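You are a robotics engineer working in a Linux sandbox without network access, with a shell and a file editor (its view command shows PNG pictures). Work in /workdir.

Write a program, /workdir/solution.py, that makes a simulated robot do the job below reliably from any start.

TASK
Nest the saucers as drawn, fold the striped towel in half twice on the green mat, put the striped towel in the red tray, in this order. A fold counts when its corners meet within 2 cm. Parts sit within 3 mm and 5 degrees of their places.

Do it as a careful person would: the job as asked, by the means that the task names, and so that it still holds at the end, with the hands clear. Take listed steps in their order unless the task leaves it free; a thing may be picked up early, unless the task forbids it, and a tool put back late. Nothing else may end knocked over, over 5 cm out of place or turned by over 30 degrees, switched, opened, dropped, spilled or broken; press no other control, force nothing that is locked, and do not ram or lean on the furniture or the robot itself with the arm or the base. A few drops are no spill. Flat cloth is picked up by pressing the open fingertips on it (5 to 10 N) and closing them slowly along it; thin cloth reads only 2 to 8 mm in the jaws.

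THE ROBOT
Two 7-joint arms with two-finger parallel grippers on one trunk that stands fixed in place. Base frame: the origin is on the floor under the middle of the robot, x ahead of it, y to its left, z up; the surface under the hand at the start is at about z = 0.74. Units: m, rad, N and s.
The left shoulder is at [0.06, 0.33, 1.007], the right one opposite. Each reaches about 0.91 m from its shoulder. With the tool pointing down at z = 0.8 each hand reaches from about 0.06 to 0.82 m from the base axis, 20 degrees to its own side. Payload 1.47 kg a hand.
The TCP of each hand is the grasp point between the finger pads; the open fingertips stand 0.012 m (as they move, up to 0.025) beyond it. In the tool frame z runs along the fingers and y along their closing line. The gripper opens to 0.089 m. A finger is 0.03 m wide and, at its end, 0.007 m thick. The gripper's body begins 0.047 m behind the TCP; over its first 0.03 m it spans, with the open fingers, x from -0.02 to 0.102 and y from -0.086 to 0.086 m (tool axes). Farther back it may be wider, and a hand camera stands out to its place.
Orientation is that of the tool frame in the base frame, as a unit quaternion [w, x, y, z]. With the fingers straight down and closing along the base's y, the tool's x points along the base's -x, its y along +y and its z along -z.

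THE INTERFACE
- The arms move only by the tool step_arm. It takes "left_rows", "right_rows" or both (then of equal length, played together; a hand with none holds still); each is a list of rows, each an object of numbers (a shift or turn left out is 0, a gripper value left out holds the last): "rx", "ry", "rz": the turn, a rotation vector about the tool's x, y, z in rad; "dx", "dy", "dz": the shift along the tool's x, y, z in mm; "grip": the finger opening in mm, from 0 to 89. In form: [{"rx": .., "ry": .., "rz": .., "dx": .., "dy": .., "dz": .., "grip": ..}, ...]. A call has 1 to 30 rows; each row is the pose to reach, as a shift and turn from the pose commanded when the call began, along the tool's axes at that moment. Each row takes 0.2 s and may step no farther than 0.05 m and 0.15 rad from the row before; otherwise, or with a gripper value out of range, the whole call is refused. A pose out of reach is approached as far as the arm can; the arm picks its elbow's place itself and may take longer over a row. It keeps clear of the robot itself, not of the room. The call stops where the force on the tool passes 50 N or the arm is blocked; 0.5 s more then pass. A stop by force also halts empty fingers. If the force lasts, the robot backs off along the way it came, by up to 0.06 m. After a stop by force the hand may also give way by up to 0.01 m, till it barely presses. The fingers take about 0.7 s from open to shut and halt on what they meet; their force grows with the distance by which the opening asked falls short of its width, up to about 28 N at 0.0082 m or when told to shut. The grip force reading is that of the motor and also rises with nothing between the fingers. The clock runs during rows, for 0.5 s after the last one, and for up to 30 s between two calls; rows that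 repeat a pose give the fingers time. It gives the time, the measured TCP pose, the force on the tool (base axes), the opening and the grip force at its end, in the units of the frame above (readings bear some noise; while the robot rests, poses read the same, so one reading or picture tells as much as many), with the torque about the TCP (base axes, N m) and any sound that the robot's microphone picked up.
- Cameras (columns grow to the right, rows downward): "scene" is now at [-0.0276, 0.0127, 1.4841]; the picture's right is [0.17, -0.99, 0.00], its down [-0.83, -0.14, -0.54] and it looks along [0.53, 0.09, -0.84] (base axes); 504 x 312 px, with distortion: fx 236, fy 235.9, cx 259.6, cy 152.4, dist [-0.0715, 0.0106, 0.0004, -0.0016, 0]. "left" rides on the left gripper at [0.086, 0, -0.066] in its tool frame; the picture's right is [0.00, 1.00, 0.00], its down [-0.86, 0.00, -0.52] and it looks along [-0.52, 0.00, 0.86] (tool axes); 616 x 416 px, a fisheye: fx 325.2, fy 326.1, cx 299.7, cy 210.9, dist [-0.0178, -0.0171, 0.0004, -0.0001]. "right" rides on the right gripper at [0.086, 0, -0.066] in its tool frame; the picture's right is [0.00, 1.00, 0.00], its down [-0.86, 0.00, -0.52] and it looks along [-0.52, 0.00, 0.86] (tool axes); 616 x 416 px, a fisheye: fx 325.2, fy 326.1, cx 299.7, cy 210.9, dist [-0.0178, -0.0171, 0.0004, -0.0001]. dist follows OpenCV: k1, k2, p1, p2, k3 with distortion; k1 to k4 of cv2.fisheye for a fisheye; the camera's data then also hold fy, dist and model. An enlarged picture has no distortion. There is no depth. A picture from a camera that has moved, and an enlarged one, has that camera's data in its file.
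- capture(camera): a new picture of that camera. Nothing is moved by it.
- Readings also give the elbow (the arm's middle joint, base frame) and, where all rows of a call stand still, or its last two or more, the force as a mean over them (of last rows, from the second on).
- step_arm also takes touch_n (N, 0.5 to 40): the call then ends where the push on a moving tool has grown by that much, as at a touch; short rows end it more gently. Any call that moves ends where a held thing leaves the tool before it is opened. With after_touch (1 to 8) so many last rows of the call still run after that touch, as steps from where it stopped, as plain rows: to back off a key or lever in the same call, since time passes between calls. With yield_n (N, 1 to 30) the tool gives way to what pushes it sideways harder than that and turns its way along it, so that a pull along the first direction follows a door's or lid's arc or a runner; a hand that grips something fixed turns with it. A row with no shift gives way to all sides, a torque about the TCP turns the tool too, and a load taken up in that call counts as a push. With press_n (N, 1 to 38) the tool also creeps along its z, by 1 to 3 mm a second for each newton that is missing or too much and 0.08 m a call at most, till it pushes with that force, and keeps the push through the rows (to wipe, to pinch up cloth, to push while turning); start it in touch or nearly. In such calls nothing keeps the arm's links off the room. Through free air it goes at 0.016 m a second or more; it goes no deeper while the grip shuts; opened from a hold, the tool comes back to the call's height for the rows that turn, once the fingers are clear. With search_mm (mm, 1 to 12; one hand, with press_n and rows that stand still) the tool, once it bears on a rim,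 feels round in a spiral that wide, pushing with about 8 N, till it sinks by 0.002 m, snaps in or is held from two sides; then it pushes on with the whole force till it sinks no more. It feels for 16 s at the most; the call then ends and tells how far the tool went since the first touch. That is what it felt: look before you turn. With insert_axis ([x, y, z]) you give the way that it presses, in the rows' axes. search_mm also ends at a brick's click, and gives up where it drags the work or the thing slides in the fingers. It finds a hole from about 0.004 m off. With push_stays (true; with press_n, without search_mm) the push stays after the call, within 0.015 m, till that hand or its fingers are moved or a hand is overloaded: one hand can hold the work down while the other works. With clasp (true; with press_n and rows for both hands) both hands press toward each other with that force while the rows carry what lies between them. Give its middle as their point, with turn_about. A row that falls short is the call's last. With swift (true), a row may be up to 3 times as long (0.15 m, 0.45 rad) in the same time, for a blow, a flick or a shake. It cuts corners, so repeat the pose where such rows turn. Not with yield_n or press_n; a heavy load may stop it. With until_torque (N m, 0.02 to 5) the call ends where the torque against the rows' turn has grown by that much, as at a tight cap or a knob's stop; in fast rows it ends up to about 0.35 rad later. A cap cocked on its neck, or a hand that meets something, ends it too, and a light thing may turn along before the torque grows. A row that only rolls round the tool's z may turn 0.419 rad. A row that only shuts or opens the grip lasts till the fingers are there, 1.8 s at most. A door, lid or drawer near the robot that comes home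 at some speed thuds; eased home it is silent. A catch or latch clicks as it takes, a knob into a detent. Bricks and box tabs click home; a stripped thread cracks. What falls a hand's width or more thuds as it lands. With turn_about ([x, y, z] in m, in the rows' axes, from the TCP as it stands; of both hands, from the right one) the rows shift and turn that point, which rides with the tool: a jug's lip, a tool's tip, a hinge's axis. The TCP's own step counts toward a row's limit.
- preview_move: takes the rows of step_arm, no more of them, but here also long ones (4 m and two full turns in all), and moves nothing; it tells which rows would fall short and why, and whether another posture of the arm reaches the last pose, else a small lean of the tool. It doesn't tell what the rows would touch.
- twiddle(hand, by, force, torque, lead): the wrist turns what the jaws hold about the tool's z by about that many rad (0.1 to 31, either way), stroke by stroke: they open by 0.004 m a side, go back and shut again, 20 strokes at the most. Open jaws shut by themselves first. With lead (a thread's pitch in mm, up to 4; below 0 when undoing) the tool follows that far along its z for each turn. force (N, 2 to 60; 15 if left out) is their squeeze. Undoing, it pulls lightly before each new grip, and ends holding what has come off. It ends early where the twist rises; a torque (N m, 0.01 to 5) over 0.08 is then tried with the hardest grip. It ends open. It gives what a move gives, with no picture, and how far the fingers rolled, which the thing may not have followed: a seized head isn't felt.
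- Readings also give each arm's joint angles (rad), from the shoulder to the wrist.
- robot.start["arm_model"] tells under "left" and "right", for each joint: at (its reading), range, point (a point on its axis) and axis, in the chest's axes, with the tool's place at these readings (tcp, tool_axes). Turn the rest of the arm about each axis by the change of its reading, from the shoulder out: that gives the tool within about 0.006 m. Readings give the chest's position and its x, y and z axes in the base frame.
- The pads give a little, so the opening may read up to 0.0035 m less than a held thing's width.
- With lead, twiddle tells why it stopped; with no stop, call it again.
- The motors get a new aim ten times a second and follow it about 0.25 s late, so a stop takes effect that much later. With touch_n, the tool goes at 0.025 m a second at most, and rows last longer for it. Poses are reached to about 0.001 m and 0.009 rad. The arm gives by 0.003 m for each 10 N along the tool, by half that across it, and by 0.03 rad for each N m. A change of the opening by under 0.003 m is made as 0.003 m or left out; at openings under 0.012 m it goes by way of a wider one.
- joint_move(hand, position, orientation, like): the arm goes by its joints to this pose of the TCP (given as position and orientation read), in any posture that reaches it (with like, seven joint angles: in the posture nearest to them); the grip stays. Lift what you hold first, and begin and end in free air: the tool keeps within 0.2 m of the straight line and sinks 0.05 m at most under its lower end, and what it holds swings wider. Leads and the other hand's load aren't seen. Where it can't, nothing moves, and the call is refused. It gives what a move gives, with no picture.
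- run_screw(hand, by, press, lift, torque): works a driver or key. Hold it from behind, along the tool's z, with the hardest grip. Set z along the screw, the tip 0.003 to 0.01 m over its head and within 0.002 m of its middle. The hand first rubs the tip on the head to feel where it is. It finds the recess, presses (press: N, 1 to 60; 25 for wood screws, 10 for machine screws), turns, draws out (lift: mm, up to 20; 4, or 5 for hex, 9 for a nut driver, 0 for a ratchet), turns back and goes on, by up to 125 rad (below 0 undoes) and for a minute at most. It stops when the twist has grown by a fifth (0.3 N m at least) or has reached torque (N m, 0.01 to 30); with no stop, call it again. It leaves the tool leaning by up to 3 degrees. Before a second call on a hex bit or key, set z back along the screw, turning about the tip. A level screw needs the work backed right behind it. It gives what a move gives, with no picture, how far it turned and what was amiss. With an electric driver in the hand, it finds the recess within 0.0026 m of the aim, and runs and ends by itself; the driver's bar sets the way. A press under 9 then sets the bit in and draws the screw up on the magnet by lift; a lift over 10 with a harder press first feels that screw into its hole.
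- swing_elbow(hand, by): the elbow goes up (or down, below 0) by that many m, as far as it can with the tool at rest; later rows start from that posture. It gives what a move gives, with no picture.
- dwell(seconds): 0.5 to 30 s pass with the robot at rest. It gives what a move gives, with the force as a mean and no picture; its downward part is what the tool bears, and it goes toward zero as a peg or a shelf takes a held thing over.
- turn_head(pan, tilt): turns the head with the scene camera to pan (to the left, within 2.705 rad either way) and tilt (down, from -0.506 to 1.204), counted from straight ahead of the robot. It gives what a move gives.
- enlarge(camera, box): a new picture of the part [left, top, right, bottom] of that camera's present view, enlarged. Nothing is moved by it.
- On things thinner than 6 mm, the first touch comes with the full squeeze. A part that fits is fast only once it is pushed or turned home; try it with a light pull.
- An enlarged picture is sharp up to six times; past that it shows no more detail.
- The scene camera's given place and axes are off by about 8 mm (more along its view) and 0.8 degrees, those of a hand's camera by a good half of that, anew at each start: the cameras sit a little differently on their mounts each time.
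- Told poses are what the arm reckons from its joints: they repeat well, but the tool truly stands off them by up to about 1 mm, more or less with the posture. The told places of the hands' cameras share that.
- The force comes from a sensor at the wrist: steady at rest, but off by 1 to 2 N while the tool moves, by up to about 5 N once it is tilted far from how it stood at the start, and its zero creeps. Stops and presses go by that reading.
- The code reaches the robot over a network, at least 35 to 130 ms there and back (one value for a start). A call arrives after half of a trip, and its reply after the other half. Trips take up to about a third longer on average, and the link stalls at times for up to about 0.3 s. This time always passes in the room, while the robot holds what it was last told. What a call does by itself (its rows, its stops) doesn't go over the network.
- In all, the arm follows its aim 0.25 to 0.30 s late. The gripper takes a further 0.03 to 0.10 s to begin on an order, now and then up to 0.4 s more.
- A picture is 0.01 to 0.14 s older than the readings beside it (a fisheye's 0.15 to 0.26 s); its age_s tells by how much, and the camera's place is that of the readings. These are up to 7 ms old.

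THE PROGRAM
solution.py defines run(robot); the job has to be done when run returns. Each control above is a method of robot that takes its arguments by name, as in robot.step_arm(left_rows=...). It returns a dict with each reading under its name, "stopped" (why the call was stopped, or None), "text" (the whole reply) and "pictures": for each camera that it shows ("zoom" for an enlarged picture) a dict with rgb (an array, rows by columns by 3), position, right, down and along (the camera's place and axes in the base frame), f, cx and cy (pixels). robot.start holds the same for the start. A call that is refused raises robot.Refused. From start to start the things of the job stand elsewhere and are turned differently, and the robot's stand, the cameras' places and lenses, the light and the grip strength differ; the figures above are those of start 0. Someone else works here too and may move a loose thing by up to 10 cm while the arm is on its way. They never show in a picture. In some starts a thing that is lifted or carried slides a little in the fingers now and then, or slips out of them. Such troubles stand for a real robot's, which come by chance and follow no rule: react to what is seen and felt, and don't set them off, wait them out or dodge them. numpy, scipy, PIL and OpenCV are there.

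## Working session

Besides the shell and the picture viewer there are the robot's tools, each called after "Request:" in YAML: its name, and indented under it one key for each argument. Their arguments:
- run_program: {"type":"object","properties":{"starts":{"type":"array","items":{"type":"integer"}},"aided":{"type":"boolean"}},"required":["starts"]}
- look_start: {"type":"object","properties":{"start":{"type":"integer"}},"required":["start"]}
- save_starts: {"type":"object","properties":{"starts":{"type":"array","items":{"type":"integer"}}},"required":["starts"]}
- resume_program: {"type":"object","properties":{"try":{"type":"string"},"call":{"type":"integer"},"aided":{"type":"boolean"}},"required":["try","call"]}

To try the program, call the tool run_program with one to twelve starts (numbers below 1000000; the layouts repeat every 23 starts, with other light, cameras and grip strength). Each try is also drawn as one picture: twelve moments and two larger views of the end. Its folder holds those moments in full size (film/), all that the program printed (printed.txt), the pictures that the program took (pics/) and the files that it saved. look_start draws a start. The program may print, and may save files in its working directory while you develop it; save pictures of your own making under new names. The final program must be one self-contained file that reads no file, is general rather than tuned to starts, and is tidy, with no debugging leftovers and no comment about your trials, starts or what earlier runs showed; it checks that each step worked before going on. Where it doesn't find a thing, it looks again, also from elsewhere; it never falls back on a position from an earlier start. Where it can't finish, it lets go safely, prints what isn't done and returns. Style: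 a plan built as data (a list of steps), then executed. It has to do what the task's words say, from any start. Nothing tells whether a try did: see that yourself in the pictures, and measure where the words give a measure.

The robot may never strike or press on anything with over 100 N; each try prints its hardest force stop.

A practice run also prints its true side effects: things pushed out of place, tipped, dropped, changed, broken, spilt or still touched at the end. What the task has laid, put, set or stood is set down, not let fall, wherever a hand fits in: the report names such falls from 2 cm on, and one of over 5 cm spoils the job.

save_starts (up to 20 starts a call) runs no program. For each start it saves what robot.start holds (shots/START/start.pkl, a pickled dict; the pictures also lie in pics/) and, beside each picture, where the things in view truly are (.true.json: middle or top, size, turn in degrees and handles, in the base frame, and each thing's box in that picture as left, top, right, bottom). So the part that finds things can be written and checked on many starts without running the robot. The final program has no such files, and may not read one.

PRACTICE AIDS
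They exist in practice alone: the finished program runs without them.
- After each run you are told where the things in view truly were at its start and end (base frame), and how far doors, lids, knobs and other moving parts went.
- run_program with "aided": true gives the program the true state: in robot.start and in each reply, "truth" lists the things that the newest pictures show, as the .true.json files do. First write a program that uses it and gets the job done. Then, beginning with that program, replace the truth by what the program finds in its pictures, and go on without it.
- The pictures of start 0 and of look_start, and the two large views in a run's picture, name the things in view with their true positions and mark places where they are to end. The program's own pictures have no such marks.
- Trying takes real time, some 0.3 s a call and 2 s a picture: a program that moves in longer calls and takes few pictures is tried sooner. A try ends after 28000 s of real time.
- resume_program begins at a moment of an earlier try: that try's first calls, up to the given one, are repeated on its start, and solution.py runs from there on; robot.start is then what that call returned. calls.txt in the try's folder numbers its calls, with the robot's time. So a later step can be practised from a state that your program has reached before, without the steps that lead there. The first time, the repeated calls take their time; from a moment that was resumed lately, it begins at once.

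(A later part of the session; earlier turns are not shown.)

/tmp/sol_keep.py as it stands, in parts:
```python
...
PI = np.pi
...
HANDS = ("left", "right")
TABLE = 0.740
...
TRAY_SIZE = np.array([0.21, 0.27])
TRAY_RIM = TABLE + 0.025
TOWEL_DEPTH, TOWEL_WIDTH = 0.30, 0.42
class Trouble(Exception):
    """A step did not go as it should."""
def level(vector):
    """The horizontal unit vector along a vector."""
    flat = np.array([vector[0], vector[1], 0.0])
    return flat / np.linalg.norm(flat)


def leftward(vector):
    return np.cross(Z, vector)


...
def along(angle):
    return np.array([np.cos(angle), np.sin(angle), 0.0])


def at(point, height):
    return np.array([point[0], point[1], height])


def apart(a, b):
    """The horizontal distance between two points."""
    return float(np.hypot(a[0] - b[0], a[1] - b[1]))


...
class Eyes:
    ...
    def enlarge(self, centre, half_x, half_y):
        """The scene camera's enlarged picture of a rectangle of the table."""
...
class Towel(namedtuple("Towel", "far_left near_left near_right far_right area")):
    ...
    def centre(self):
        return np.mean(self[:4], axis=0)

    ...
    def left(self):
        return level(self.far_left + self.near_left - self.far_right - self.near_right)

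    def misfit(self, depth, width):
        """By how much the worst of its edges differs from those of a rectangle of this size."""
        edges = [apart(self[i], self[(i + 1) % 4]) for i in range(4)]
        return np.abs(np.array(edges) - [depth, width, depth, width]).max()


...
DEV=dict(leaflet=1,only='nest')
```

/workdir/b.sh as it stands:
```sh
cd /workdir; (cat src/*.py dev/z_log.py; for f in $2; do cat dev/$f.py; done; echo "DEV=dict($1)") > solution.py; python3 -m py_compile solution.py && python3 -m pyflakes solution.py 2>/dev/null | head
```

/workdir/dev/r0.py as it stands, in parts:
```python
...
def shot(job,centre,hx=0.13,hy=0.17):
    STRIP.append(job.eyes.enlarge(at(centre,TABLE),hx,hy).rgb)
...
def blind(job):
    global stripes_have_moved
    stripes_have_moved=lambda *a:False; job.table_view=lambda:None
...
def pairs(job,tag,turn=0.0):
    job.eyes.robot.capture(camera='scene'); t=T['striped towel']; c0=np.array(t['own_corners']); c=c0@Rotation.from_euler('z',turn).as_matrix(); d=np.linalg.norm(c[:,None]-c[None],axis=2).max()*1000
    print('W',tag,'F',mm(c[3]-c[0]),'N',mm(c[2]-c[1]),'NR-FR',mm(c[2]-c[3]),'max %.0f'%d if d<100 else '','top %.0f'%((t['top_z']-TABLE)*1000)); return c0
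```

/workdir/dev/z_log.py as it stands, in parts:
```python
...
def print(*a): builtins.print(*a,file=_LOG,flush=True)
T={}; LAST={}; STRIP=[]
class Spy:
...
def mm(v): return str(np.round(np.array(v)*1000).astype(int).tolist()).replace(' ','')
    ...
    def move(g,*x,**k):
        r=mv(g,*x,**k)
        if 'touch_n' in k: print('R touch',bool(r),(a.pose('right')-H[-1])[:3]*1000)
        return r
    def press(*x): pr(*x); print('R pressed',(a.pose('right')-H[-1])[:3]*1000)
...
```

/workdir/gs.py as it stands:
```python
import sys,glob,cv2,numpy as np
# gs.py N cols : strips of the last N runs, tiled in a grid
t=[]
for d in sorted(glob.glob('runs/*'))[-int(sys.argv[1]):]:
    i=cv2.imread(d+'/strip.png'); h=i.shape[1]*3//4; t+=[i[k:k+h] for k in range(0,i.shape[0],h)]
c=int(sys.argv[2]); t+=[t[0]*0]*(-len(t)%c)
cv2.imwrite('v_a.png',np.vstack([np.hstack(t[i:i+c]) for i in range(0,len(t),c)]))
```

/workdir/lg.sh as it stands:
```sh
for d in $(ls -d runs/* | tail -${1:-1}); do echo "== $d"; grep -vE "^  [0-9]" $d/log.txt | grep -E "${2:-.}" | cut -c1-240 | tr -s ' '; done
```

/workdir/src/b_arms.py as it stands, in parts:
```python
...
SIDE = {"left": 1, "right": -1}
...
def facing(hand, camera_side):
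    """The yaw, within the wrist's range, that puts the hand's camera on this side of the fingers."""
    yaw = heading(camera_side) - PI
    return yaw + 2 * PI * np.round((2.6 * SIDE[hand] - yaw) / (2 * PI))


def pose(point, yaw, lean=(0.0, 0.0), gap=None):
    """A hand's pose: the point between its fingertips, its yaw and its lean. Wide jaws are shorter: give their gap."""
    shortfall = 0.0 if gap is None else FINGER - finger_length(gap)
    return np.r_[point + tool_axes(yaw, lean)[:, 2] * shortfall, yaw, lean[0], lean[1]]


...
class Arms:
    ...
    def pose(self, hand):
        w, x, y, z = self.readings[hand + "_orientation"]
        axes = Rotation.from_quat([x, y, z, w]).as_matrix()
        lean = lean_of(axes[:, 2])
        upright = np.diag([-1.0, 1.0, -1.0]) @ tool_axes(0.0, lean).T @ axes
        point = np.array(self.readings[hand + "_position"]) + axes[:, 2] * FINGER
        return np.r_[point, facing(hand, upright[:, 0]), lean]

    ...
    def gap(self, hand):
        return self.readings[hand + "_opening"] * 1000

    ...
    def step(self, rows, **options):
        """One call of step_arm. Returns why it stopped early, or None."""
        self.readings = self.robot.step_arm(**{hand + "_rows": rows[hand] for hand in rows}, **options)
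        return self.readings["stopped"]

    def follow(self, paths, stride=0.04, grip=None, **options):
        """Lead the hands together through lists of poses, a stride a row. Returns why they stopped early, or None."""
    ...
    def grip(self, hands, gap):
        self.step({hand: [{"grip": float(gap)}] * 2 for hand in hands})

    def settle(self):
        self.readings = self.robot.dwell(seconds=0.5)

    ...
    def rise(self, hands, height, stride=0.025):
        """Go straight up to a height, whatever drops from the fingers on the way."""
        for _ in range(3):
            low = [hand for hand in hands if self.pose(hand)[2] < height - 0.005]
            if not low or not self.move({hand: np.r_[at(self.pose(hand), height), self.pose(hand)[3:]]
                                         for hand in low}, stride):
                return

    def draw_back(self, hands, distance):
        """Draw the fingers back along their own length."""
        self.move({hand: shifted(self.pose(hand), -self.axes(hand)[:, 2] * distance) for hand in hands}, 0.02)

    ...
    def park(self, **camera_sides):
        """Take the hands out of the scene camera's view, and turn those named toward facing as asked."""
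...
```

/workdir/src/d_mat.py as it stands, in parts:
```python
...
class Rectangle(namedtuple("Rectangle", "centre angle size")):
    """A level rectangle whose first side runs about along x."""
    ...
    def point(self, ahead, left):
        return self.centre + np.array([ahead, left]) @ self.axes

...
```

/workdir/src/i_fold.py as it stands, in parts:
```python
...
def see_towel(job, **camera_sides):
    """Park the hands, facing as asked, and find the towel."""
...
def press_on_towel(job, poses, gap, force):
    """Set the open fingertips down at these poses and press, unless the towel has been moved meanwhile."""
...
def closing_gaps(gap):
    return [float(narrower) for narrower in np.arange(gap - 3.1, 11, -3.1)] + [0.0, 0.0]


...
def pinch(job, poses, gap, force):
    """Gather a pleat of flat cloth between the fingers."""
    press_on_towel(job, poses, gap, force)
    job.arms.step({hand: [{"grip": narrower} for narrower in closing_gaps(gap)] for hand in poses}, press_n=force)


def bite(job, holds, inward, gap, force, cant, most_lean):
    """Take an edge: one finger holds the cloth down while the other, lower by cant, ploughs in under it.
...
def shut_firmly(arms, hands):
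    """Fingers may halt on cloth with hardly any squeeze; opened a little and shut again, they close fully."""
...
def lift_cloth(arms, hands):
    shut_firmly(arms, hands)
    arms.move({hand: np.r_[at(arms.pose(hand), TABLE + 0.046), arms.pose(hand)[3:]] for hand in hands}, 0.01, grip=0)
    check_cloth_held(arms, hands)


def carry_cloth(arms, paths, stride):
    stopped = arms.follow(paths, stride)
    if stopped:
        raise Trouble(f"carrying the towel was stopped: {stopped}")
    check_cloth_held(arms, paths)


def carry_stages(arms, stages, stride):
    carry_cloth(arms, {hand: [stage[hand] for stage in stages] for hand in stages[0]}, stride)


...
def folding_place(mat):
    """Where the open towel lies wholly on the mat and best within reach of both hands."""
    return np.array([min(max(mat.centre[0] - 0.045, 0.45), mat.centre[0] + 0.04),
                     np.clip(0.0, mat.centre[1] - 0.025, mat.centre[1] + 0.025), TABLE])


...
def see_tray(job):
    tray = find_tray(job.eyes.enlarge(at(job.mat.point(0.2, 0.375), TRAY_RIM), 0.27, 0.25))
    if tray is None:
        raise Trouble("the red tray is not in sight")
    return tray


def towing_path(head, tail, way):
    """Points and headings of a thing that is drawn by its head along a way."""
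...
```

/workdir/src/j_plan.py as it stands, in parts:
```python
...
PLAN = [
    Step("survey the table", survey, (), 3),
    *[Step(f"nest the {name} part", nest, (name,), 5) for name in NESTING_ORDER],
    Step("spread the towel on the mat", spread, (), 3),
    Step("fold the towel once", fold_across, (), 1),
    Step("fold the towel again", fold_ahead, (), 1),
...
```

View /workdir/v_a.png

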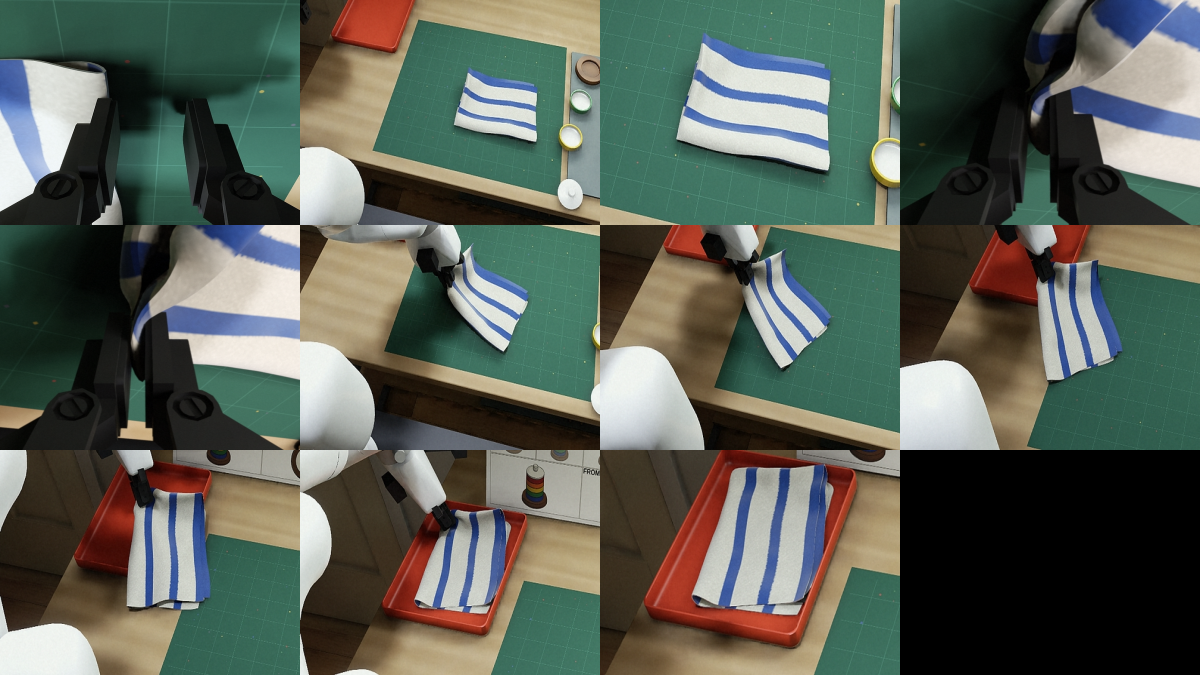

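```bash
cd /workdir; sed -n '107,160p' runs/123_start2/calls.txt | awk '{printf "%s:%s ",$1,$4}'; cat > dev/p6.py <<'E'
def main(job):
    arms=job.arms; blind(job); tray=Rectangle(at(job.mat.point(0.2,0.375),TRAY_RIM),job.mat.angle,TRAY_SIZE); pairs(job,'start')
    head=at(arms.pose("left"),TABLE); H=DEV['H']; y0=arms.pose('left')[3]; forward=leftward(-along(y0)); g=level(tray.point(0.21,0.15)-tray.centre)
    end=tray.point(0.078,0.066)
    way=[head+level(forward+Y)*0.04,end-g*0.33,end-g*DEV.get('run',0.6)*H]
    tp=towing_path(head,head-forward*0.14,way)
    path=[pose(at(p,TABLE+min(H,0.05+0.012*i)),facing("left",-leftward(f)),-f*0.2) for i,(p,f) in enumerate(tp)]
    last=pose(at(end,TABLE+0.025),path[-1][3],path[-1][4:]*2)
    for part in list(np.array_split(np.array(path),3))+[[last]]:
        carry_cloth(arms,{"left":list(part)},0.015); pairs(job,'tow',part[-1][3]-y0); shot(job,arms.pose('left')[:3]-[0.0,0.02,0],0.2,0.25)
    arms.grip(["left"],22); arms.draw_back(["left"],0.08); arms.park(); pairs(job,'end',-PI/2); shot(job,tray.centre,0.15,0.15)
E
sh b.sh "$(cat dev/m2.txt),H=0.16" "r0 p6"; grep -n "class Rectangle" -A22 src/d_mat.py
```

```text
107:dwell 108:capture 109:step_arm 110:step_arm 111:capture 112:dwell 113:enlarge 114:step_arm 115:step_arm 116:step_arm 117:joint_move 118:joint_move 119:enlarge 120:enlarge 121:capture 122:enlarge 123:step_arm 124:step_arm 125:step_arm 126:step_arm 127:step_arm 128:dwell 129:enlarge 130:capture 131:dwell 132:step_arm 133:step_arm 134:dwell 135:enlarge 136:capture 137:step_arm 138:capture 139:enlarge 140:step_arm 141:capture 142:enlarge 143:step_arm 144:capture 145:enlarge 146:step_arm 147:capture 148:enlarge 149:step_arm 150:capture 151:enlarge 152:step_arm 153:step_arm 154:step_arm 155:step_arm 156:joint_move 157:capture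 158:enlarge 3:class Rectangle(namedtuple("Rectangle", "centre angle size")):
4-    """A level rectangle whose first side runs about along x."""
5-
6-    @property
7-    def axes(self):
8-        return np.array([along(self.angle), along(self.angle + PI / 2)])
9-
10-    def local(self, points):
11-        return (np.asarray(points) - self.centre) @ self.axes.T
12-
13-    def point(self, ahead, left):
14-        return self.centre + np.array([ahead, left]) @ self.axes
15-
16-    def inset(self, points):
17-        """How far inside the rectangle the points lie."""
18-        return (self.size / 2 - np.abs(self.local(points))).min(-1)
19-
20-    def sides(self):
21-        """Each side's outward normal, its distance from the centre and its half length."""
22-        return [(self.axes[i] * sign, self.size[i] / 2, self.size[1 - i] / 2) for i in (0, 1) for sign in (1, -1)]
23-
24-
25-def grid(centre, half_x, half_y, cell):
```

```bash
cd /workdir; grep -n "TRAY" src/*.py; grep -n "def find_tray" -A16 src/d_mat.py
```

```text
src/a_head.py:19:TRAY_SIZE = np.array([0.21, 0.27])
src/a_head.py:20:TRAY_RIM = TABLE + 0.025
src/d_mat.py:137:    points = grid(np.array([0.65, 0.3, TRAY_RIM]), 0.45, 0.5, 0.003)
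src/d_mat.py:142:    return seen if np.abs(np.sort(seen.size) - TRAY_SIZE).max() < 0.035 else None
src/i_fold.py:190:    tray = find_tray(job.eyes.enlarge(at(job.mat.point(0.2, 0.375), TRAY_RIM), 0.27, 0.25))
135:def find_tray(view):
136-    """The tray's rim; None if it is not wholly in view."""
137-    points = grid(np.array([0.65, 0.3, TRAY_RIM]), 0.45, 0.5, 0.003)
138-    patch = largest_patch(tidy(is_red(cv2.blur(view.colours(points), (3, 3))), 3))
139-    if patch.sum() < 1000:
140-        return None
141-    seen = bounding_rectangle(points[patch])
142-    return seen if np.abs(np.sort(seen.size) - TRAY_SIZE).max() < 0.035 else None
143-
144-
```

Request:
resume_program:
  try: "123_start2"
  call: 133
  aided: true

```text
start 2: the program ran to its end; ended at 245 s after 21 calls; force stops 0; side effects: none; picture: runs/124_start2/film.png
truly, at the start (base frame, m): blue mixing saucer middle [0.295, -0.347, 0.755], turned -71.0 degrees; green mixing saucer middle [0.503, -0.18, 0.755], turned 83.0 degrees; yellow mixing saucer middle [0.405, -0.156, 0.755], turned 110.0 degrees; orange mixing saucer middle [0.593, -0.335, 0.755], turned 157.0 degrees; red mixing saucer middle [0.43, -0.354, 0.755], turned -104.0 degrees; saucer lid middle [0.279, -0.161, 0.759], turned 6.0 degrees; striped towel middle [0.371, 0.467, 0.732], its own corners [[0.49, 0.613, 0.635], [0.198, 0.625, 0.682], [0.258, 0.246, 0.742], [0.553, 0.295, 0.744]], 86% lying open; green mat top [0.475, 0.1, 0.74], turned -90.0 degrees; linen tray top [0.675, 0.475, 0.744], turned -90.0 degrees; saucer board middle [0.475, -0.255, 0.743], turned -90.0 degrees; saucer stand middle [0.605, -0.207, 0.753], turned -90.0 degrees; red tray middle [0.675, 0.475, 0.752], turned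 -90.0 degrees
truly, at the end (base frame, m): blue mixing saucer middle [0.295, -0.347, 0.755], turned -71.0 degrees; green mixing saucer middle [0.503, -0.18, 0.755], turned 83.0 degrees; yellow mixing saucer middle [0.405, -0.156, 0.755], turned 110.0 degrees; orange mixing saucer middle [0.593, -0.335, 0.755], turned 157.0 degrees; red mixing saucer middle [0.43, -0.354, 0.755], turned -104.0 degrees; saucer lid middle [0.279, -0.161, 0.759], turned 6.0 degrees; striped towel middle [0.696, 0.492, 0.751], its own corners [[0.633, 0.388, 0.745], [0.618, 0.402, 0.746], [0.601, 0.41, 0.745], [0.622, 0.397, 0.755]], 27% lying open; green mat top [0.475, 0.1, 0.74], turned -90.0 degrees; linen tray top [0.675, 0.475, 0.744], turned -90.0 degrees; saucer board middle [0.475, -0.255, 0.743], turned -90.0 degrees; red tray middle [0.675, 0.475, 0.752], turned -90.0 degrees; saucer stand middle [0.605, -0.207, 0.753], turned -90.0 degrees
truly, parts that move: light switch rocker turns from -7 (shut) to 7 (open) degrees: 7 at the start, 7 to 7 on the way, 7 at the end
```

```bash
cd /workdir; sh lg.sh 1 "^(W|CRASH)"; python3 gs.py 1 5
```

```text
== runs/124_start2
W start F [-13,-9,8] N [-12,-15,0] NR-FR [-9,-5,-8] max 26 top 63
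W tow F [-10,-12,8] N [-11,-17,0] NR-FR [-10,-5,-8] max 26 top 181
W tow F [-12,-10,7] N [-11,-17,0] NR-FR [-11,-6,-7] max 28 top 181
W tow F [-8,-11,9] N [-8,-18,-1] NR-FR [-13,-21,-9] max 39 top 181
W tow F [-11,-9,10] N [-12,-15,-1] NR-FR [-18,-17,-10] max 39 top 49
W end F [-9,-11,10] N [-8,-17,-1] NR-FR [-13,-21,-10] max 39 top 44
```

View /workdir/v_a.png

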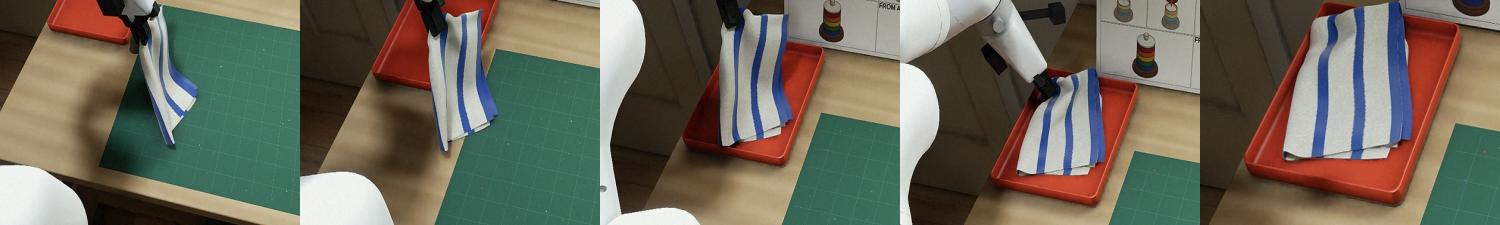

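```bash
cd /workdir; cat > dev/p6.py <<'E'
def main(job):
    arms=job.arms; blind(job); tray=Rectangle(at(job.mat.point(0.2,0.375),TRAY_RIM),job.mat.angle,TRAY_SIZE); pairs(job,'start')
    head=at(arms.pose("left"),TABLE); H=DEV['H']; y0=arms.pose('left')[3]; forward=leftward(-along(y0)); g=level(tray.point(0.21,0.15)-tray.centre)
    end=tray.point(0.078,0.06)
    def P(p,z,f,lean=0.0): return pose(at(p,TABLE+z),facing('left',-leftward(f)),-f*lean)
    S=[[P(head-forward*0.02,0.15,forward),P(head-forward*0.12,H,forward)],[P(end-g*0.2,H,g)],[P(end-g*0.19,0.23,g)],[P(end-g*0.1,0.14,g,0.2)],[P(end,0.025,g,0.45)]]
    for part in S:
        carry_cloth(arms,{"left":list(part)},0.015); pairs(job,'tow',part[-1][3]-y0); shot(job,arms.pose('left')[:3]+[0.04,0.0,0],0.2,0.25)
    arms.grip(["left"],22); arms.draw_back(["left"],0.08); arms.park(); pairs(job,'end',-PI/2); shot(job,tray.centre,0.15,0.15)
E
sh b.sh "$(cat dev/m2.txt),H=0.29" "r0 p6"
```

```text
(no output)
```

Request:
resume_program:
  try: "123_start2"
  call: 133
  aided: true

```text
start 2: the program ran to its end; ended at 250 s after 25 calls; force stops 0; side effects: none; picture: runs/125_start2/film.png
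truly, at the start (base frame, m): blue mixing saucer middle [0.295, -0.347, 0.755], turned -71.0 degrees; green mixing saucer middle [0.503, -0.18, 0.755], turned 83.0 degrees; yellow mixing saucer middle [0.405, -0.156, 0.755], turned 110.0 degrees; orange mixing saucer middle [0.593, -0.335, 0.755], turned 157.0 degrees; red mixing saucer middle [0.43, -0.354, 0.755], turned -104.0 degrees; saucer lid middle [0.279, -0.161, 0.759], turned 6.0 degrees; striped towel middle [0.371, 0.467, 0.732], its own corners [[0.49, 0.613, 0.635], [0.198, 0.625, 0.682], [0.258, 0.246, 0.742], [0.553, 0.295, 0.744]], 86% lying open; green mat top [0.475, 0.1, 0.74], turned -90.0 degrees; linen tray top [0.675, 0.475, 0.744], turned -90.0 degrees; saucer board middle [0.475, -0.255, 0.743], turned -90.0 degrees; saucer stand middle [0.605, -0.207, 0.753], turned -90.0 degrees; red tray middle [0.675, 0.475, 0.752], turned -90.0 degrees
truly, at the end (base frame, m): blue mixing saucer middle [0.295, -0.347, 0.755], turned -71.0 degrees; green mixing saucer middle [0.503, -0.18, 0.755], turned 83.0 degrees; yellow mixing saucer middle [0.405, -0.156, 0.755], turned 110.0 degrees; orange mixing saucer middle [0.593, -0.335, 0.755], turned 157.0 degrees; red mixing saucer middle [0.43, -0.354, 0.755], turned -104.0 degrees; saucer lid middle [0.279, -0.161, 0.759], turned 6.0 degrees; striped towel middle [0.686, 0.503, 0.755], its own corners [[0.618, 0.402, 0.745], [0.603, 0.478, 0.745], [0.588, 0.488, 0.745], [0.61, 0.409, 0.746]], 27% lying open; green mat top [0.475, 0.1, 0.74], turned -90.0 degrees; linen tray top [0.675, 0.475, 0.744], turned -90.0 degrees; saucer board middle [0.475, -0.255, 0.743], turned -90.0 degrees; red tray middle [0.675, 0.475, 0.752], turned -90.0 degrees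; saucer stand middle [0.605, -0.207, 0.753], turned -90.0 degrees
truly, parts that move: light switch rocker turns from -7 (shut) to 7 (open) degrees: 7 at the start, 7 to 7 on the way, 7 at the end
```

```bash
cd /workdir; sh lg.sh 1 "^(W|CRASH)"; python3 gs.py 1 3
```

```text
== runs/125_start2
W start F [-13,-9,8] N [-12,-15,0] NR-FR [-9,-5,-8] max 26 top 63
W tow F [-13,-11,0] N [-21,-11,-7] NR-FR [-58,-8,-12] max 74 top 313
W tow F [-7,-10,2] N [-24,-12,-5] NR-FR [-78,-12,-10] max 89 top 310
W tow F [-6,-14,2] N [-24,-13,-5] NR-FR [-79,-14,-10] max 90 top 252
W tow F [-7,-7,3] N [-20,-10,0] NR-FR [-87,-21,-3] max 98 top 160
W tow F [-8,-8,2] N [-11,-14,0] NR-FR [-81,-15,-2] max 91 top 48
W end F [-7,-8,1] N [-10,-15,0] NR-FR [-79,-22,-1] max 91 top 43
```

View /workdir/v_a.png

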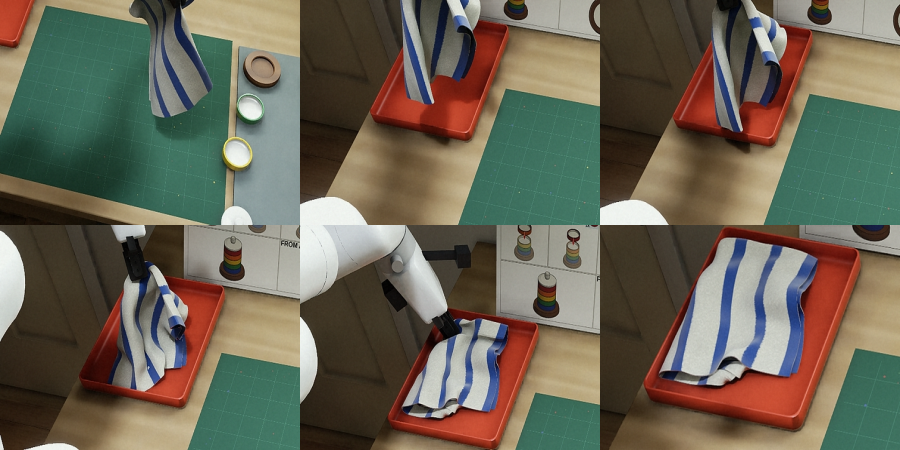

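```bash
cd /workdir; cat > dev/q.py <<'E'
def D(k,v): return DEV.get(k,v)
def st(a,hs=HANDS): return ' '.join('%.1f/%.0f'%(a.gap(h),a.readings[h+'_finger_force']) for h in hs)
def pairs(job,tag,turn=0.0):
    job.eyes.robot.capture(camera='scene'); t=T['striped towel']; c0=np.array(t['own_corners']); c=c0@Rotation.from_euler('z',turn).as_matrix(); d=np.linalg.norm(c[:,None]-c[None],axis=2).max()*1000
    print('P',tag,'F',mm(c[3]-c[0]),'N',mm(c[2]-c[1]),*(('NR-FR',mm(c[2]-c[3]),'max %.0f'%d) if d<150 else ()),'top %.0f'%((t['top_z']-TABLE)*1000)); return c0
def lies_ready(towel, mat):
    return (towel.misfit(TOWEL_DEPTH+0.002, TOWEL_WIDTH) < 0.01 and towel.left[1] > np.cos(0.07) and apart(towel.centre, folding_place(mat)) < 0.025)
def fold_across(job):
    arms = job.arms
    towel = see_towel(job, left=-X, right=X)
    ahead = -leftward(towel.left)
    far = (towel.far_left + towel.far_right) / 2 - ahead * 0.022 - towel.left*D('bf',0.005)
    near = (towel.near_left + towel.near_right) / 2 + ahead * 0.022 - towel.left*D('bn',0.005)
    pinch(job, {"right": pose(far + Z * 0.002, facing("right", ahead)), "left": pose(near + Z * 0.002, facing("left", -ahead))}, 44, 6)
    lift_cloth(arms, HANDS); g=st(arms)
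    def line(y, height, lean):
        return {hand: pose(np.array([folding_place(job.mat)[0] + sign * apart(far, near) / 2, y, TABLE + height]),
                           facing(hand, X * sign), (0.0, -lean)) for hand, sign in (("right", 1), ("left", -1))}
    touchdown = max(min(-0.09, job.mat.centre[1] - 0.025), job.stack.centre[1] + 0.13)
    raised = {hand: np.r_[at(arms.pose(hand), TABLE + 0.15), arms.pose(hand)[3], 0.0, 0.0] for hand in HANDS}
    carry_stages(arms, [raised, line((towel.centre[1] + touchdown) / 2, 0.222, 0.0), line(touchdown, 0.222, 0.0)], 0.015)
    carry_stages(arms, [line(touchdown + 0.01, 0.205, 0.0), line(touchdown + 0.21, 0.008, 0.3)], 0.012)
    arms.grip(HANDS, 25)
    if D('sweep',0):
        pairs(job,'laid'); arms.follow({h:[s[h] for s in (line(touchdown+0.22,D('sz',0.008),0.0),line(touchdown+0.21+D('sweep',0),D('sz',0.008),0.0))] for h in HANDS},0.006)
    arms.draw_back(HANDS, 0.07); pairs(job,'fold1 '+g)
    if see_towel(job, left=Y, right=-Y).misfit(TOWEL_DEPTH, TOWEL_WIDTH / 2) > 0.03:
        raise Trouble("the first fold does not lie right")
def fold_ahead(job):
    a=job.arms; t=see_towel(job,left=Y,right=-Y)
    ahead=t.ahead; left=leftward(ahead); G=D('G',[(44,24),(86,0)]); L=0.15-sum(x-y for x,y in G)/2000; F=D('F',8)
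    holds={"left":(t.far_left+t.near_left)/2-left*D('pi',0.025)+ahead*D('bl',0.0),"right":(t.far_right+t.near_right)/2+left*D('po',0.02)+ahead*D('br',0.0)}
    def line(f,h,lean,gap=None): return {k:pose(holds[k]+ahead*f+Z*h,facing(k,left*SIDE[k]),ahead*lean,gap) for k in HANDS}
    for i,(g,to) in enumerate(G):
        if i==0: press_on_towel(job,line(0,0.002,0),g,F)
        else:
            a.move(line(0,0.010,0)); a.grip(HANDS,g); a.move(line(0,0.005,0,g)); a.press(HANDS,F)
        a.step({h:[{'grip':x} for x in closing_gaps(g) if x>=to] for h in HANDS},press_n=F)
        if to and D('v',0): pairs(job,'tent')
    s=st(a); lift_cloth(a,HANDS); pairs(job,'lifted '+s+' > '+st(a))
    carry_stages(a,[line(0,0.09,0),line(0.04,L+0.03,0),line(0.09,L+0.03,0)],0.015)
    carry_stages(a,[line(0.08,L,0),line(0.06-L,0.012,D('lean',0.6))],0.012)
    a.grip(HANDS,20); a.draw_back(HANDS,0.07); pairs(job,'fold2')
    if see_towel(job, left=X).misfit(TOWEL_DEPTH / 2, TOWEL_WIDTH / 2) > 0.035:
        raise Trouble("the second fold does not lie right")
def stow(job):
    arms=job.arms; towel=see_towel(job,left=X); tray=see_tray(job)
    side=level(towel.far_left-towel.far_right); ahead=-leftward(side)
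    corner=towel.near_left; forward=level(side*0.21-ahead*0.15); d=D('d',0.04)
    bite(job,{"left":(corner-forward*d,facing("left",-leftward(forward)))},-forward,d*1000+15,9,0.005,0.18)
    lift_cloth(arms,["left"]); g=st(arms,['left'])
    head=at(arms.pose("left"),TABLE); H=D('H',0.07); end=tray.point(D('ex',0.08),D('ey',0.065)); way=level(tray.point(0.21,0.15)-tray.centre)
    path=[pose(at(p,TABLE+H),facing("left",-leftward(f)),-f*0.2) for p,f in towing_path(head,head-forward*0.14,[head+level(forward+Y)*0.04,end-way*0.33,end-way*0.03])]
    last=pose(at(end,TABLE+0.025),path[-1][3],path[-1][4:]*2)
    carry_cloth(arms,{"left":path+[last]},0.02)
    arms.grip(["left"],22); arms.draw_back(["left"],0.08); arms.park(); pairs(job,'tray '+g,-PI/2)
PLAN[-3:]=[s._replace(action=f) for s,f in zip(PLAN[-3:],(fold_across,fold_ahead,stow))]
def main(job):
    try:
        for f in (fold_across,fold_ahead,stow)[D('a',0):D('b',3)]: f(job)
    except Trouble as t: print('P',t)
E
sh b.sh "$(cat dev/m2.txt),bf=0.005,bn=0.005,G=[(52,34),(80,0)],F=14,br=0.004,bl=0.002,v=1" "r0 q"
```

```text
(no output)
```

Request:
resume_program:
  try: "116_start2"
  call: 55
  aided: true

```text
start 2: the program ran to its end; ended at 232 s after 68 calls; force stops 0; side effects: none; picture: runs/126_start2/film.png
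truly, at the start (base frame, m): blue mixing saucer middle [0.295, -0.347, 0.755], turned -71.0 degrees; green mixing saucer middle [0.503, -0.18, 0.755], turned 83.0 degrees; yellow mixing saucer middle [0.405, -0.156, 0.755], turned 110.0 degrees; orange mixing saucer middle [0.593, -0.335, 0.755], turned 157.0 degrees; red mixing saucer middle [0.43, -0.354, 0.755], turned -104.0 degrees; saucer lid middle [0.279, -0.161, 0.759], turned 6.0 degrees; striped towel middle [0.371, 0.467, 0.732], its own corners [[0.49, 0.613, 0.635], [0.198, 0.625, 0.682], [0.258, 0.246, 0.742], [0.553, 0.295, 0.744]], 86% lying open; green mat top [0.475, 0.1, 0.74], turned -90.0 degrees; linen tray top [0.675, 0.475, 0.744], turned -90.0 degrees; saucer board middle [0.475, -0.255, 0.743], turned -90.0 degrees; saucer stand middle [0.605, -0.207, 0.753], turned -90.0 degrees; red tray middle [0.675, 0.475, 0.752], turned -90.0 degrees
truly, at the end (base frame, m): blue mixing saucer middle [0.295, -0.347, 0.755], turned -71.0 degrees; green mixing saucer middle [0.503, -0.18, 0.755], turned 83.0 degrees; yellow mixing saucer middle [0.405, -0.156, 0.755], turned 110.0 degrees; orange mixing saucer middle [0.593, -0.335, 0.755], turned 157.0 degrees; red mixing saucer middle [0.43, -0.354, 0.755], turned -104.0 degrees; saucer lid middle [0.279, -0.161, 0.759], turned 6.0 degrees; striped towel middle [0.692, 0.472, 0.749], its own corners [[0.629, 0.378, 0.748], [0.609, 0.374, 0.746], [0.594, 0.381, 0.745], [0.615, 0.389, 0.754]], 30% lying open; green mat top [0.475, 0.1, 0.74], turned -90.0 degrees; linen tray top [0.675, 0.475, 0.744], turned -90.0 degrees; saucer board middle [0.475, -0.255, 0.743], turned -90.0 degrees; red tray middle [0.675, 0.475, 0.752], turned -90.0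 degrees; saucer stand middle [0.605, -0.207, 0.753], turned -90.0 degrees
truly, parts that move: light switch rocker turns from -7 (shut) to 7 (open) degrees: 7 at the start, 7 to 7 on the way, 7 at the end
```

```bash
cd /workdir; sh lg.sh 1 "^(P|CRASH)"
```

```text
== runs/126_start2
P fold1 2.5/22 2.5/22 F [-6,-14,4] N [-5,-4,3] top 29
P tent F [-8,-14,4] N [-5,-5,3] top 31
P lifted 9.9/21 6.5/18 > 9.3/20 4.3/14 F [-12,-13,5] N [2,-8,2] top 70
P fold2 F [-13,-13,5] N [-7,-4,0] NR-FR [7,-3,-8] max 19 top 43
P tray 3.7/21 F [-11,-14,6] N [-7,-15,-1] NR-FR [8,-21,-9] max 35 top 42
```

```bash
cd /workdir; python3 - <<'E'
s=open('dev/q.py').read()
a=s.index("    carry_stages(a,[line(0,0.09,0)"); b=s.index("PLAN[-3:]")
s=s[:a]+'''    x0=max(job.mat.centre[0]-0.17,0.36)-t.centre[0]
    carry_stages(a,[line(0,0.09,0),line(x0/2,L+0.03,0),line(x0,L+0.03,0)],0.015)
    carry_stages(a,[line(x0+0.01,L,0),line(x0+0.03+L,0.012,-D('lean',0.6))],0.012)
    a.grip(HANDS,20); a.draw_back(HANDS,0.07); pairs(job,'fold2',PI)
    if see_towel(job, left=-Y).misfit(TOWEL_DEPTH / 2, TOWEL_WIDTH / 2) > 0.035:
        raise Trouble("the second fold does not lie right")
def zoom(job,h='right'):
    if D('v',0): job.arms.settle(); p=job.eyes.robot.enlarge(camera=h,box=[170,170,430,365])['pictures']['zoom']; STRIP.append(np.asarray(p['rgb']))
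def stow(job):
    arms=job.arms; towel=see_towel(job,left=-Y); tray=see_tray(job)
    side=level(towel.far_left-towel.far_right); forward=-leftward(side); d=D('d',0.028)
    spine=(towel.far_left+towel.far_right)/2
    bite(job,{"left":(spine-forward*d,facing("left",-leftward(forward)))},-forward,d*1000+15,9,D('cant',0.005),0.18); zoom(job,'left')
    lift_cloth(arms,["left"]); g=st(arms,['left']); zoom(job,'left')
    if D('v',0): pairs(job,'lifted',PI)
    head=at(arms.pose("left"),TABLE); H=D('H',0.05); end=tray.point(0,D('ey',0.06))
    way=[head+forward*0.02,tray.point(0,-0.29),tray.point(0,0.03)]
    path=[pose(at(p,TABLE+H),facing("left",-leftward(f)),-f*0.2) for p,f in towing_path(head,head-forward*0.075,way)]
    last=pose(at(end,TABLE+0.025),path[-1][3],path[-1][4:]*2)
    for part in np.array_split(np.array(path+[last]),4 if D('v',0) else 1):
        carry_cloth(arms,{"left":list(part)},0.02)
        if D('v',0): pairs(job,'tow',PI+part[-1][3]-path[0][3]); shot(job,arms.pose('left')[:3]-[0.02,0.04,0],0.17,0.2)
    arms.grip(["left"],22); arms.draw_back(["left"],0.08); arms.park(); pairs(job,'tray '+g,-PI/2)
    if D('v',0): shot(job,tray.centre,0.15,0.15)
'''+s[b:]
open('dev/q.py','w').write(s)
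E
sh b.sh "$(cat dev/m2.txt),G=[(52,34),(80,0)],F=14,v=1,a=1" "r0 q"
```

```text
(no output)
```

Request:
resume_program:
  try: "116_start2"
  call: 75
  aided: true

```text
start 2: the program ran to its end; ended at 226 s after 62 calls; force stops 0; side effects: none; picture: runs/127_start2/film.png
truly, at the start (base frame, m): blue mixing saucer middle [0.295, -0.347, 0.755], turned -71.0 degrees; green mixing saucer middle [0.503, -0.18, 0.755], turned 83.0 degrees; yellow mixing saucer middle [0.405, -0.156, 0.755], turned 110.0 degrees; orange mixing saucer middle [0.593, -0.335, 0.755], turned 157.0 degrees; red mixing saucer middle [0.43, -0.354, 0.755], turned -104.0 degrees; saucer lid middle [0.279, -0.161, 0.759], turned 6.0 degrees; striped towel middle [0.371, 0.467, 0.732], its own corners [[0.49, 0.613, 0.635], [0.198, 0.625, 0.682], [0.258, 0.246, 0.742], [0.553, 0.295, 0.744]], 86% lying open; green mat top [0.475, 0.1, 0.74], turned -90.0 degrees; linen tray top [0.675, 0.475, 0.744], turned -90.0 degrees; saucer board middle [0.475, -0.255, 0.743], turned -90.0 degrees; saucer stand middle [0.605, -0.207, 0.753], turned -90.0 degrees; red tray middle [0.675, 0.475, 0.752], turned -90.0 degrees
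truly, at the end (base frame, m): blue mixing saucer middle [0.295, -0.347, 0.755], turned -71.0 degrees; green mixing saucer middle [0.503, -0.18, 0.755], turned 83.0 degrees; yellow mixing saucer middle [0.405, -0.156, 0.755], turned 110.0 degrees; orange mixing saucer middle [0.593, -0.335, 0.755], turned 157.0 degrees; red mixing saucer middle [0.43, -0.354, 0.755], turned -104.0 degrees; saucer lid middle [0.279, -0.161, 0.759], turned 6.0 degrees; striped towel middle [0.646, 0.444, 0.752], its own corners [[0.673, 0.312, 0.741], [0.666, 0.315, 0.743], [0.777, 0.416, 0.747], [0.779, 0.414, 0.745]], 35% lying open; green mat top [0.475, 0.1, 0.74], turned -90.0 degrees; linen tray top [0.675, 0.475, 0.744], turned -90.0 degrees; saucer board middle [0.475, -0.255, 0.743], turned -90.0 degrees; red tray middle [0.675, 0.475, 0.752], turned -90.0 degrees; saucer stand middle [0.605, -0.207, 0.753], turned -90.0 degrees
```

```bash
cd /workdir; sh lg.sh 1 "^(P|CRASH)"; python3 gs.py 1 4
```

```text
== runs/127_start2
P tent F [-4,-5,5] N [-4,-5,3] top 19
P lifted 10.9/21 11.2/21 > 10.5/20 11.2/22 F [-13,-10,5] N [0,-6,3] top 69
P fold2 F [96,84,0] N [-3,64,0] NR-FR [12,-2,0] max 136 top 41
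P lifted F [87,87,0] N [-12,69,0] NR-FR [8,1,0] max 129 top 55
P tow F [-56,87,0] N [-100,108,1] top 64
P tow F [-107,116,0] N [-102,116,-1] top 64
P tow F [-112,104,0] N [-108,102,-1] top 63
P tow F [-110,97,4] N [-110,103,4] top 49
P tray 2.5/15 F [-102,106,4] N [-101,111,4] top 49
```

View /workdir/v_a.png

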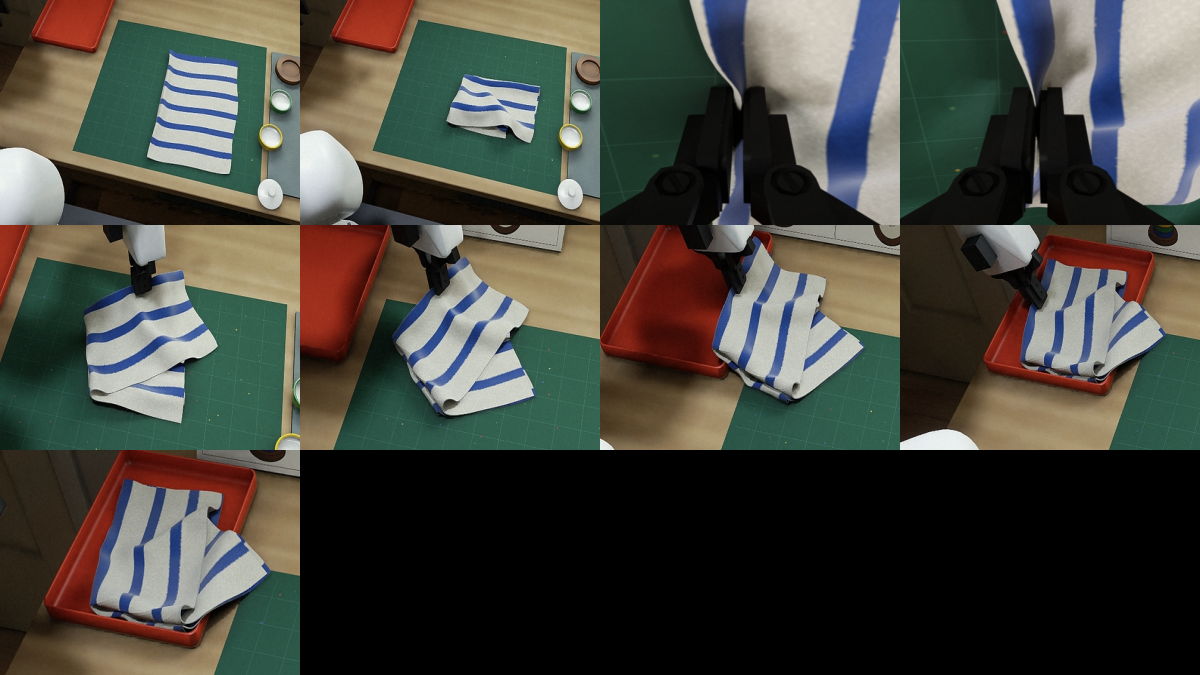

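```bash
cd /workdir; cat > dev/p7.py <<'E'
def main(job):
    a=job.arms; t=see_towel(job,left=Y,right=-Y); blind(job)
    ahead=t.ahead; left=leftward(ahead)
    holds={"left":(t.far_left+t.near_left)/2-left*0.025,"right":(t.far_right+t.near_right)/2+left*0.02}
    def line(f,h,gap=None): return {k:pose(holds[k]+ahead*f+Z*h,facing(k,left*SIDE[k]),(0,0),gap) for k in HANDS}
    for G,F,dx in DEV['tr']:
        for i,(g,to) in enumerate(G):
            if i==0: press_on_towel(job,line(dx,0.002),g,F)
            else: a.move(line(dx,0.010)); a.grip(HANDS,g); a.move(line(dx,0.005,g)); a.press(HANDS,F); zoom(job)
            a.step({h:[{'grip':x} for x in closing_gaps(g) if x>=to] for h in HANDS},press_n=F)
        s=st(a); shut_firmly(a,HANDS); zoom(job); print('P',G,F,dx,s,'>',st(a))
        for g,to in G[::-1]:
            if to: a.move(line(dx,0.016,86)); a.grip(HANDS,to); a.move(line(dx,0.008,to)); a.press(HANDS,F)
            a.step({h:[{'grip':float(x)} for x in np.arange(max(to,15)+6,g+1,6)]+[{'grip':float(g)}] for h in HANDS},press_n=F)
        a.rise(HANDS,TABLE+0.05)
E
sh b.sh "$(cat dev/m2.txt),tr=[([(64,24),(86,0)],8,d) for d in (0,0.045,-0.041,0.0225,-0.064,0.068)]" "r0 p7"
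```

```text
(no output)
```

Request:
resume_program:
  try: "116_start2"
  call: 75
  aided: true

```text
start 2: the program ran to its end; ended at 413 s after 139 calls; force stops 0; side effects: none; picture: runs/128_start2/film.png
truly, at the start (base frame, m): blue mixing saucer middle [0.295, -0.347, 0.755], turned -71.0 degrees; green mixing saucer middle [0.503, -0.18, 0.755], turned 83.0 degrees; yellow mixing saucer middle [0.405, -0.156, 0.755], turned 110.0 degrees; orange mixing saucer middle [0.593, -0.335, 0.755], turned 157.0 degrees; red mixing saucer middle [0.43, -0.354, 0.755], turned -104.0 degrees; saucer lid middle [0.279, -0.161, 0.759], turned 6.0 degrees; striped towel middle [0.371, 0.467, 0.732], its own corners [[0.49, 0.613, 0.635], [0.198, 0.625, 0.682], [0.258, 0.246, 0.742], [0.553, 0.295, 0.744]], 86% lying open; green mat top [0.475, 0.1, 0.74], turned -90.0 degrees; linen tray top [0.675, 0.475, 0.744], turned -90.0 degrees; saucer board middle [0.475, -0.255, 0.743], turned -90.0 degrees; saucer stand middle [0.605, -0.207, 0.753], turned -90.0 degrees; red tray middle [0.675, 0.475, 0.752], turned -90.0 degrees
truly, at the end (base frame, m): blue mixing saucer middle [0.295, -0.347, 0.755], turned -71.0 degrees; green mixing saucer middle [0.503, -0.18, 0.755], turned 83.0 degrees; yellow mixing saucer middle [0.405, -0.156, 0.755], turned 110.0 degrees; orange mixing saucer middle [0.593, -0.335, 0.755], turned 157.0 degrees; red mixing saucer middle [0.43, -0.354, 0.755], turned -104.0 degrees; saucer lid middle [0.279, -0.161, 0.759], turned 6.0 degrees; striped towel middle [0.426, 0.042, 0.747], its own corners [[0.562, -0.01, 0.741], [0.327, -0.072, 0.741], [0.352, -0.094, 0.752], [0.544, -0.037, 0.741]],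 41% lying open; green mat top [0.475, 0.1, 0.74], turned -90.0 degrees; linen tray top [0.675, 0.475, 0.744], turned -90.0 degrees; saucer stand middle [0.605, -0.207, 0.753], turned -90.0 degrees; saucer board middle [0.475, -0.255, 0.743], turned -90.0 degrees; red tray middle [0.675, 0.475, 0.752], turned -90.0 degrees; saucer leaflet middle [0.929, 0.265, 0.873], turned -90.0 degrees
```

```bash
cd /workdir; sh lg.sh 1 "^(P|CRASH)"; python3 gs.py 1 5
```

```text
== runs/128_start2
P [(64, 24), (86, 0)] 8 0 8.4/21 8.1/20 > 8.4/21 7.7/20
P [(64, 24), (86, 0)] 8 0.045 4.0/22 5.3/4 > 4.0/22 3.7/14
P [(64, 24), (86, 0)] 8 -0.041 5.9/9 8.4/13 > 5.3/22 8.4/12
P [(64, 24), (86, 0)] 8 0.0225 12.1/22 7.7/20 > 12.1/22 7.7/20
P [(64, 24), (86, 0)] 8 -0.064 4.0/21 4.3/22 > 4.0/22 4.3/22
P [(64, 24), (86, 0)] 8 0.068 4.0/7 2.8/4 > 3.1/22 2.5/22
```

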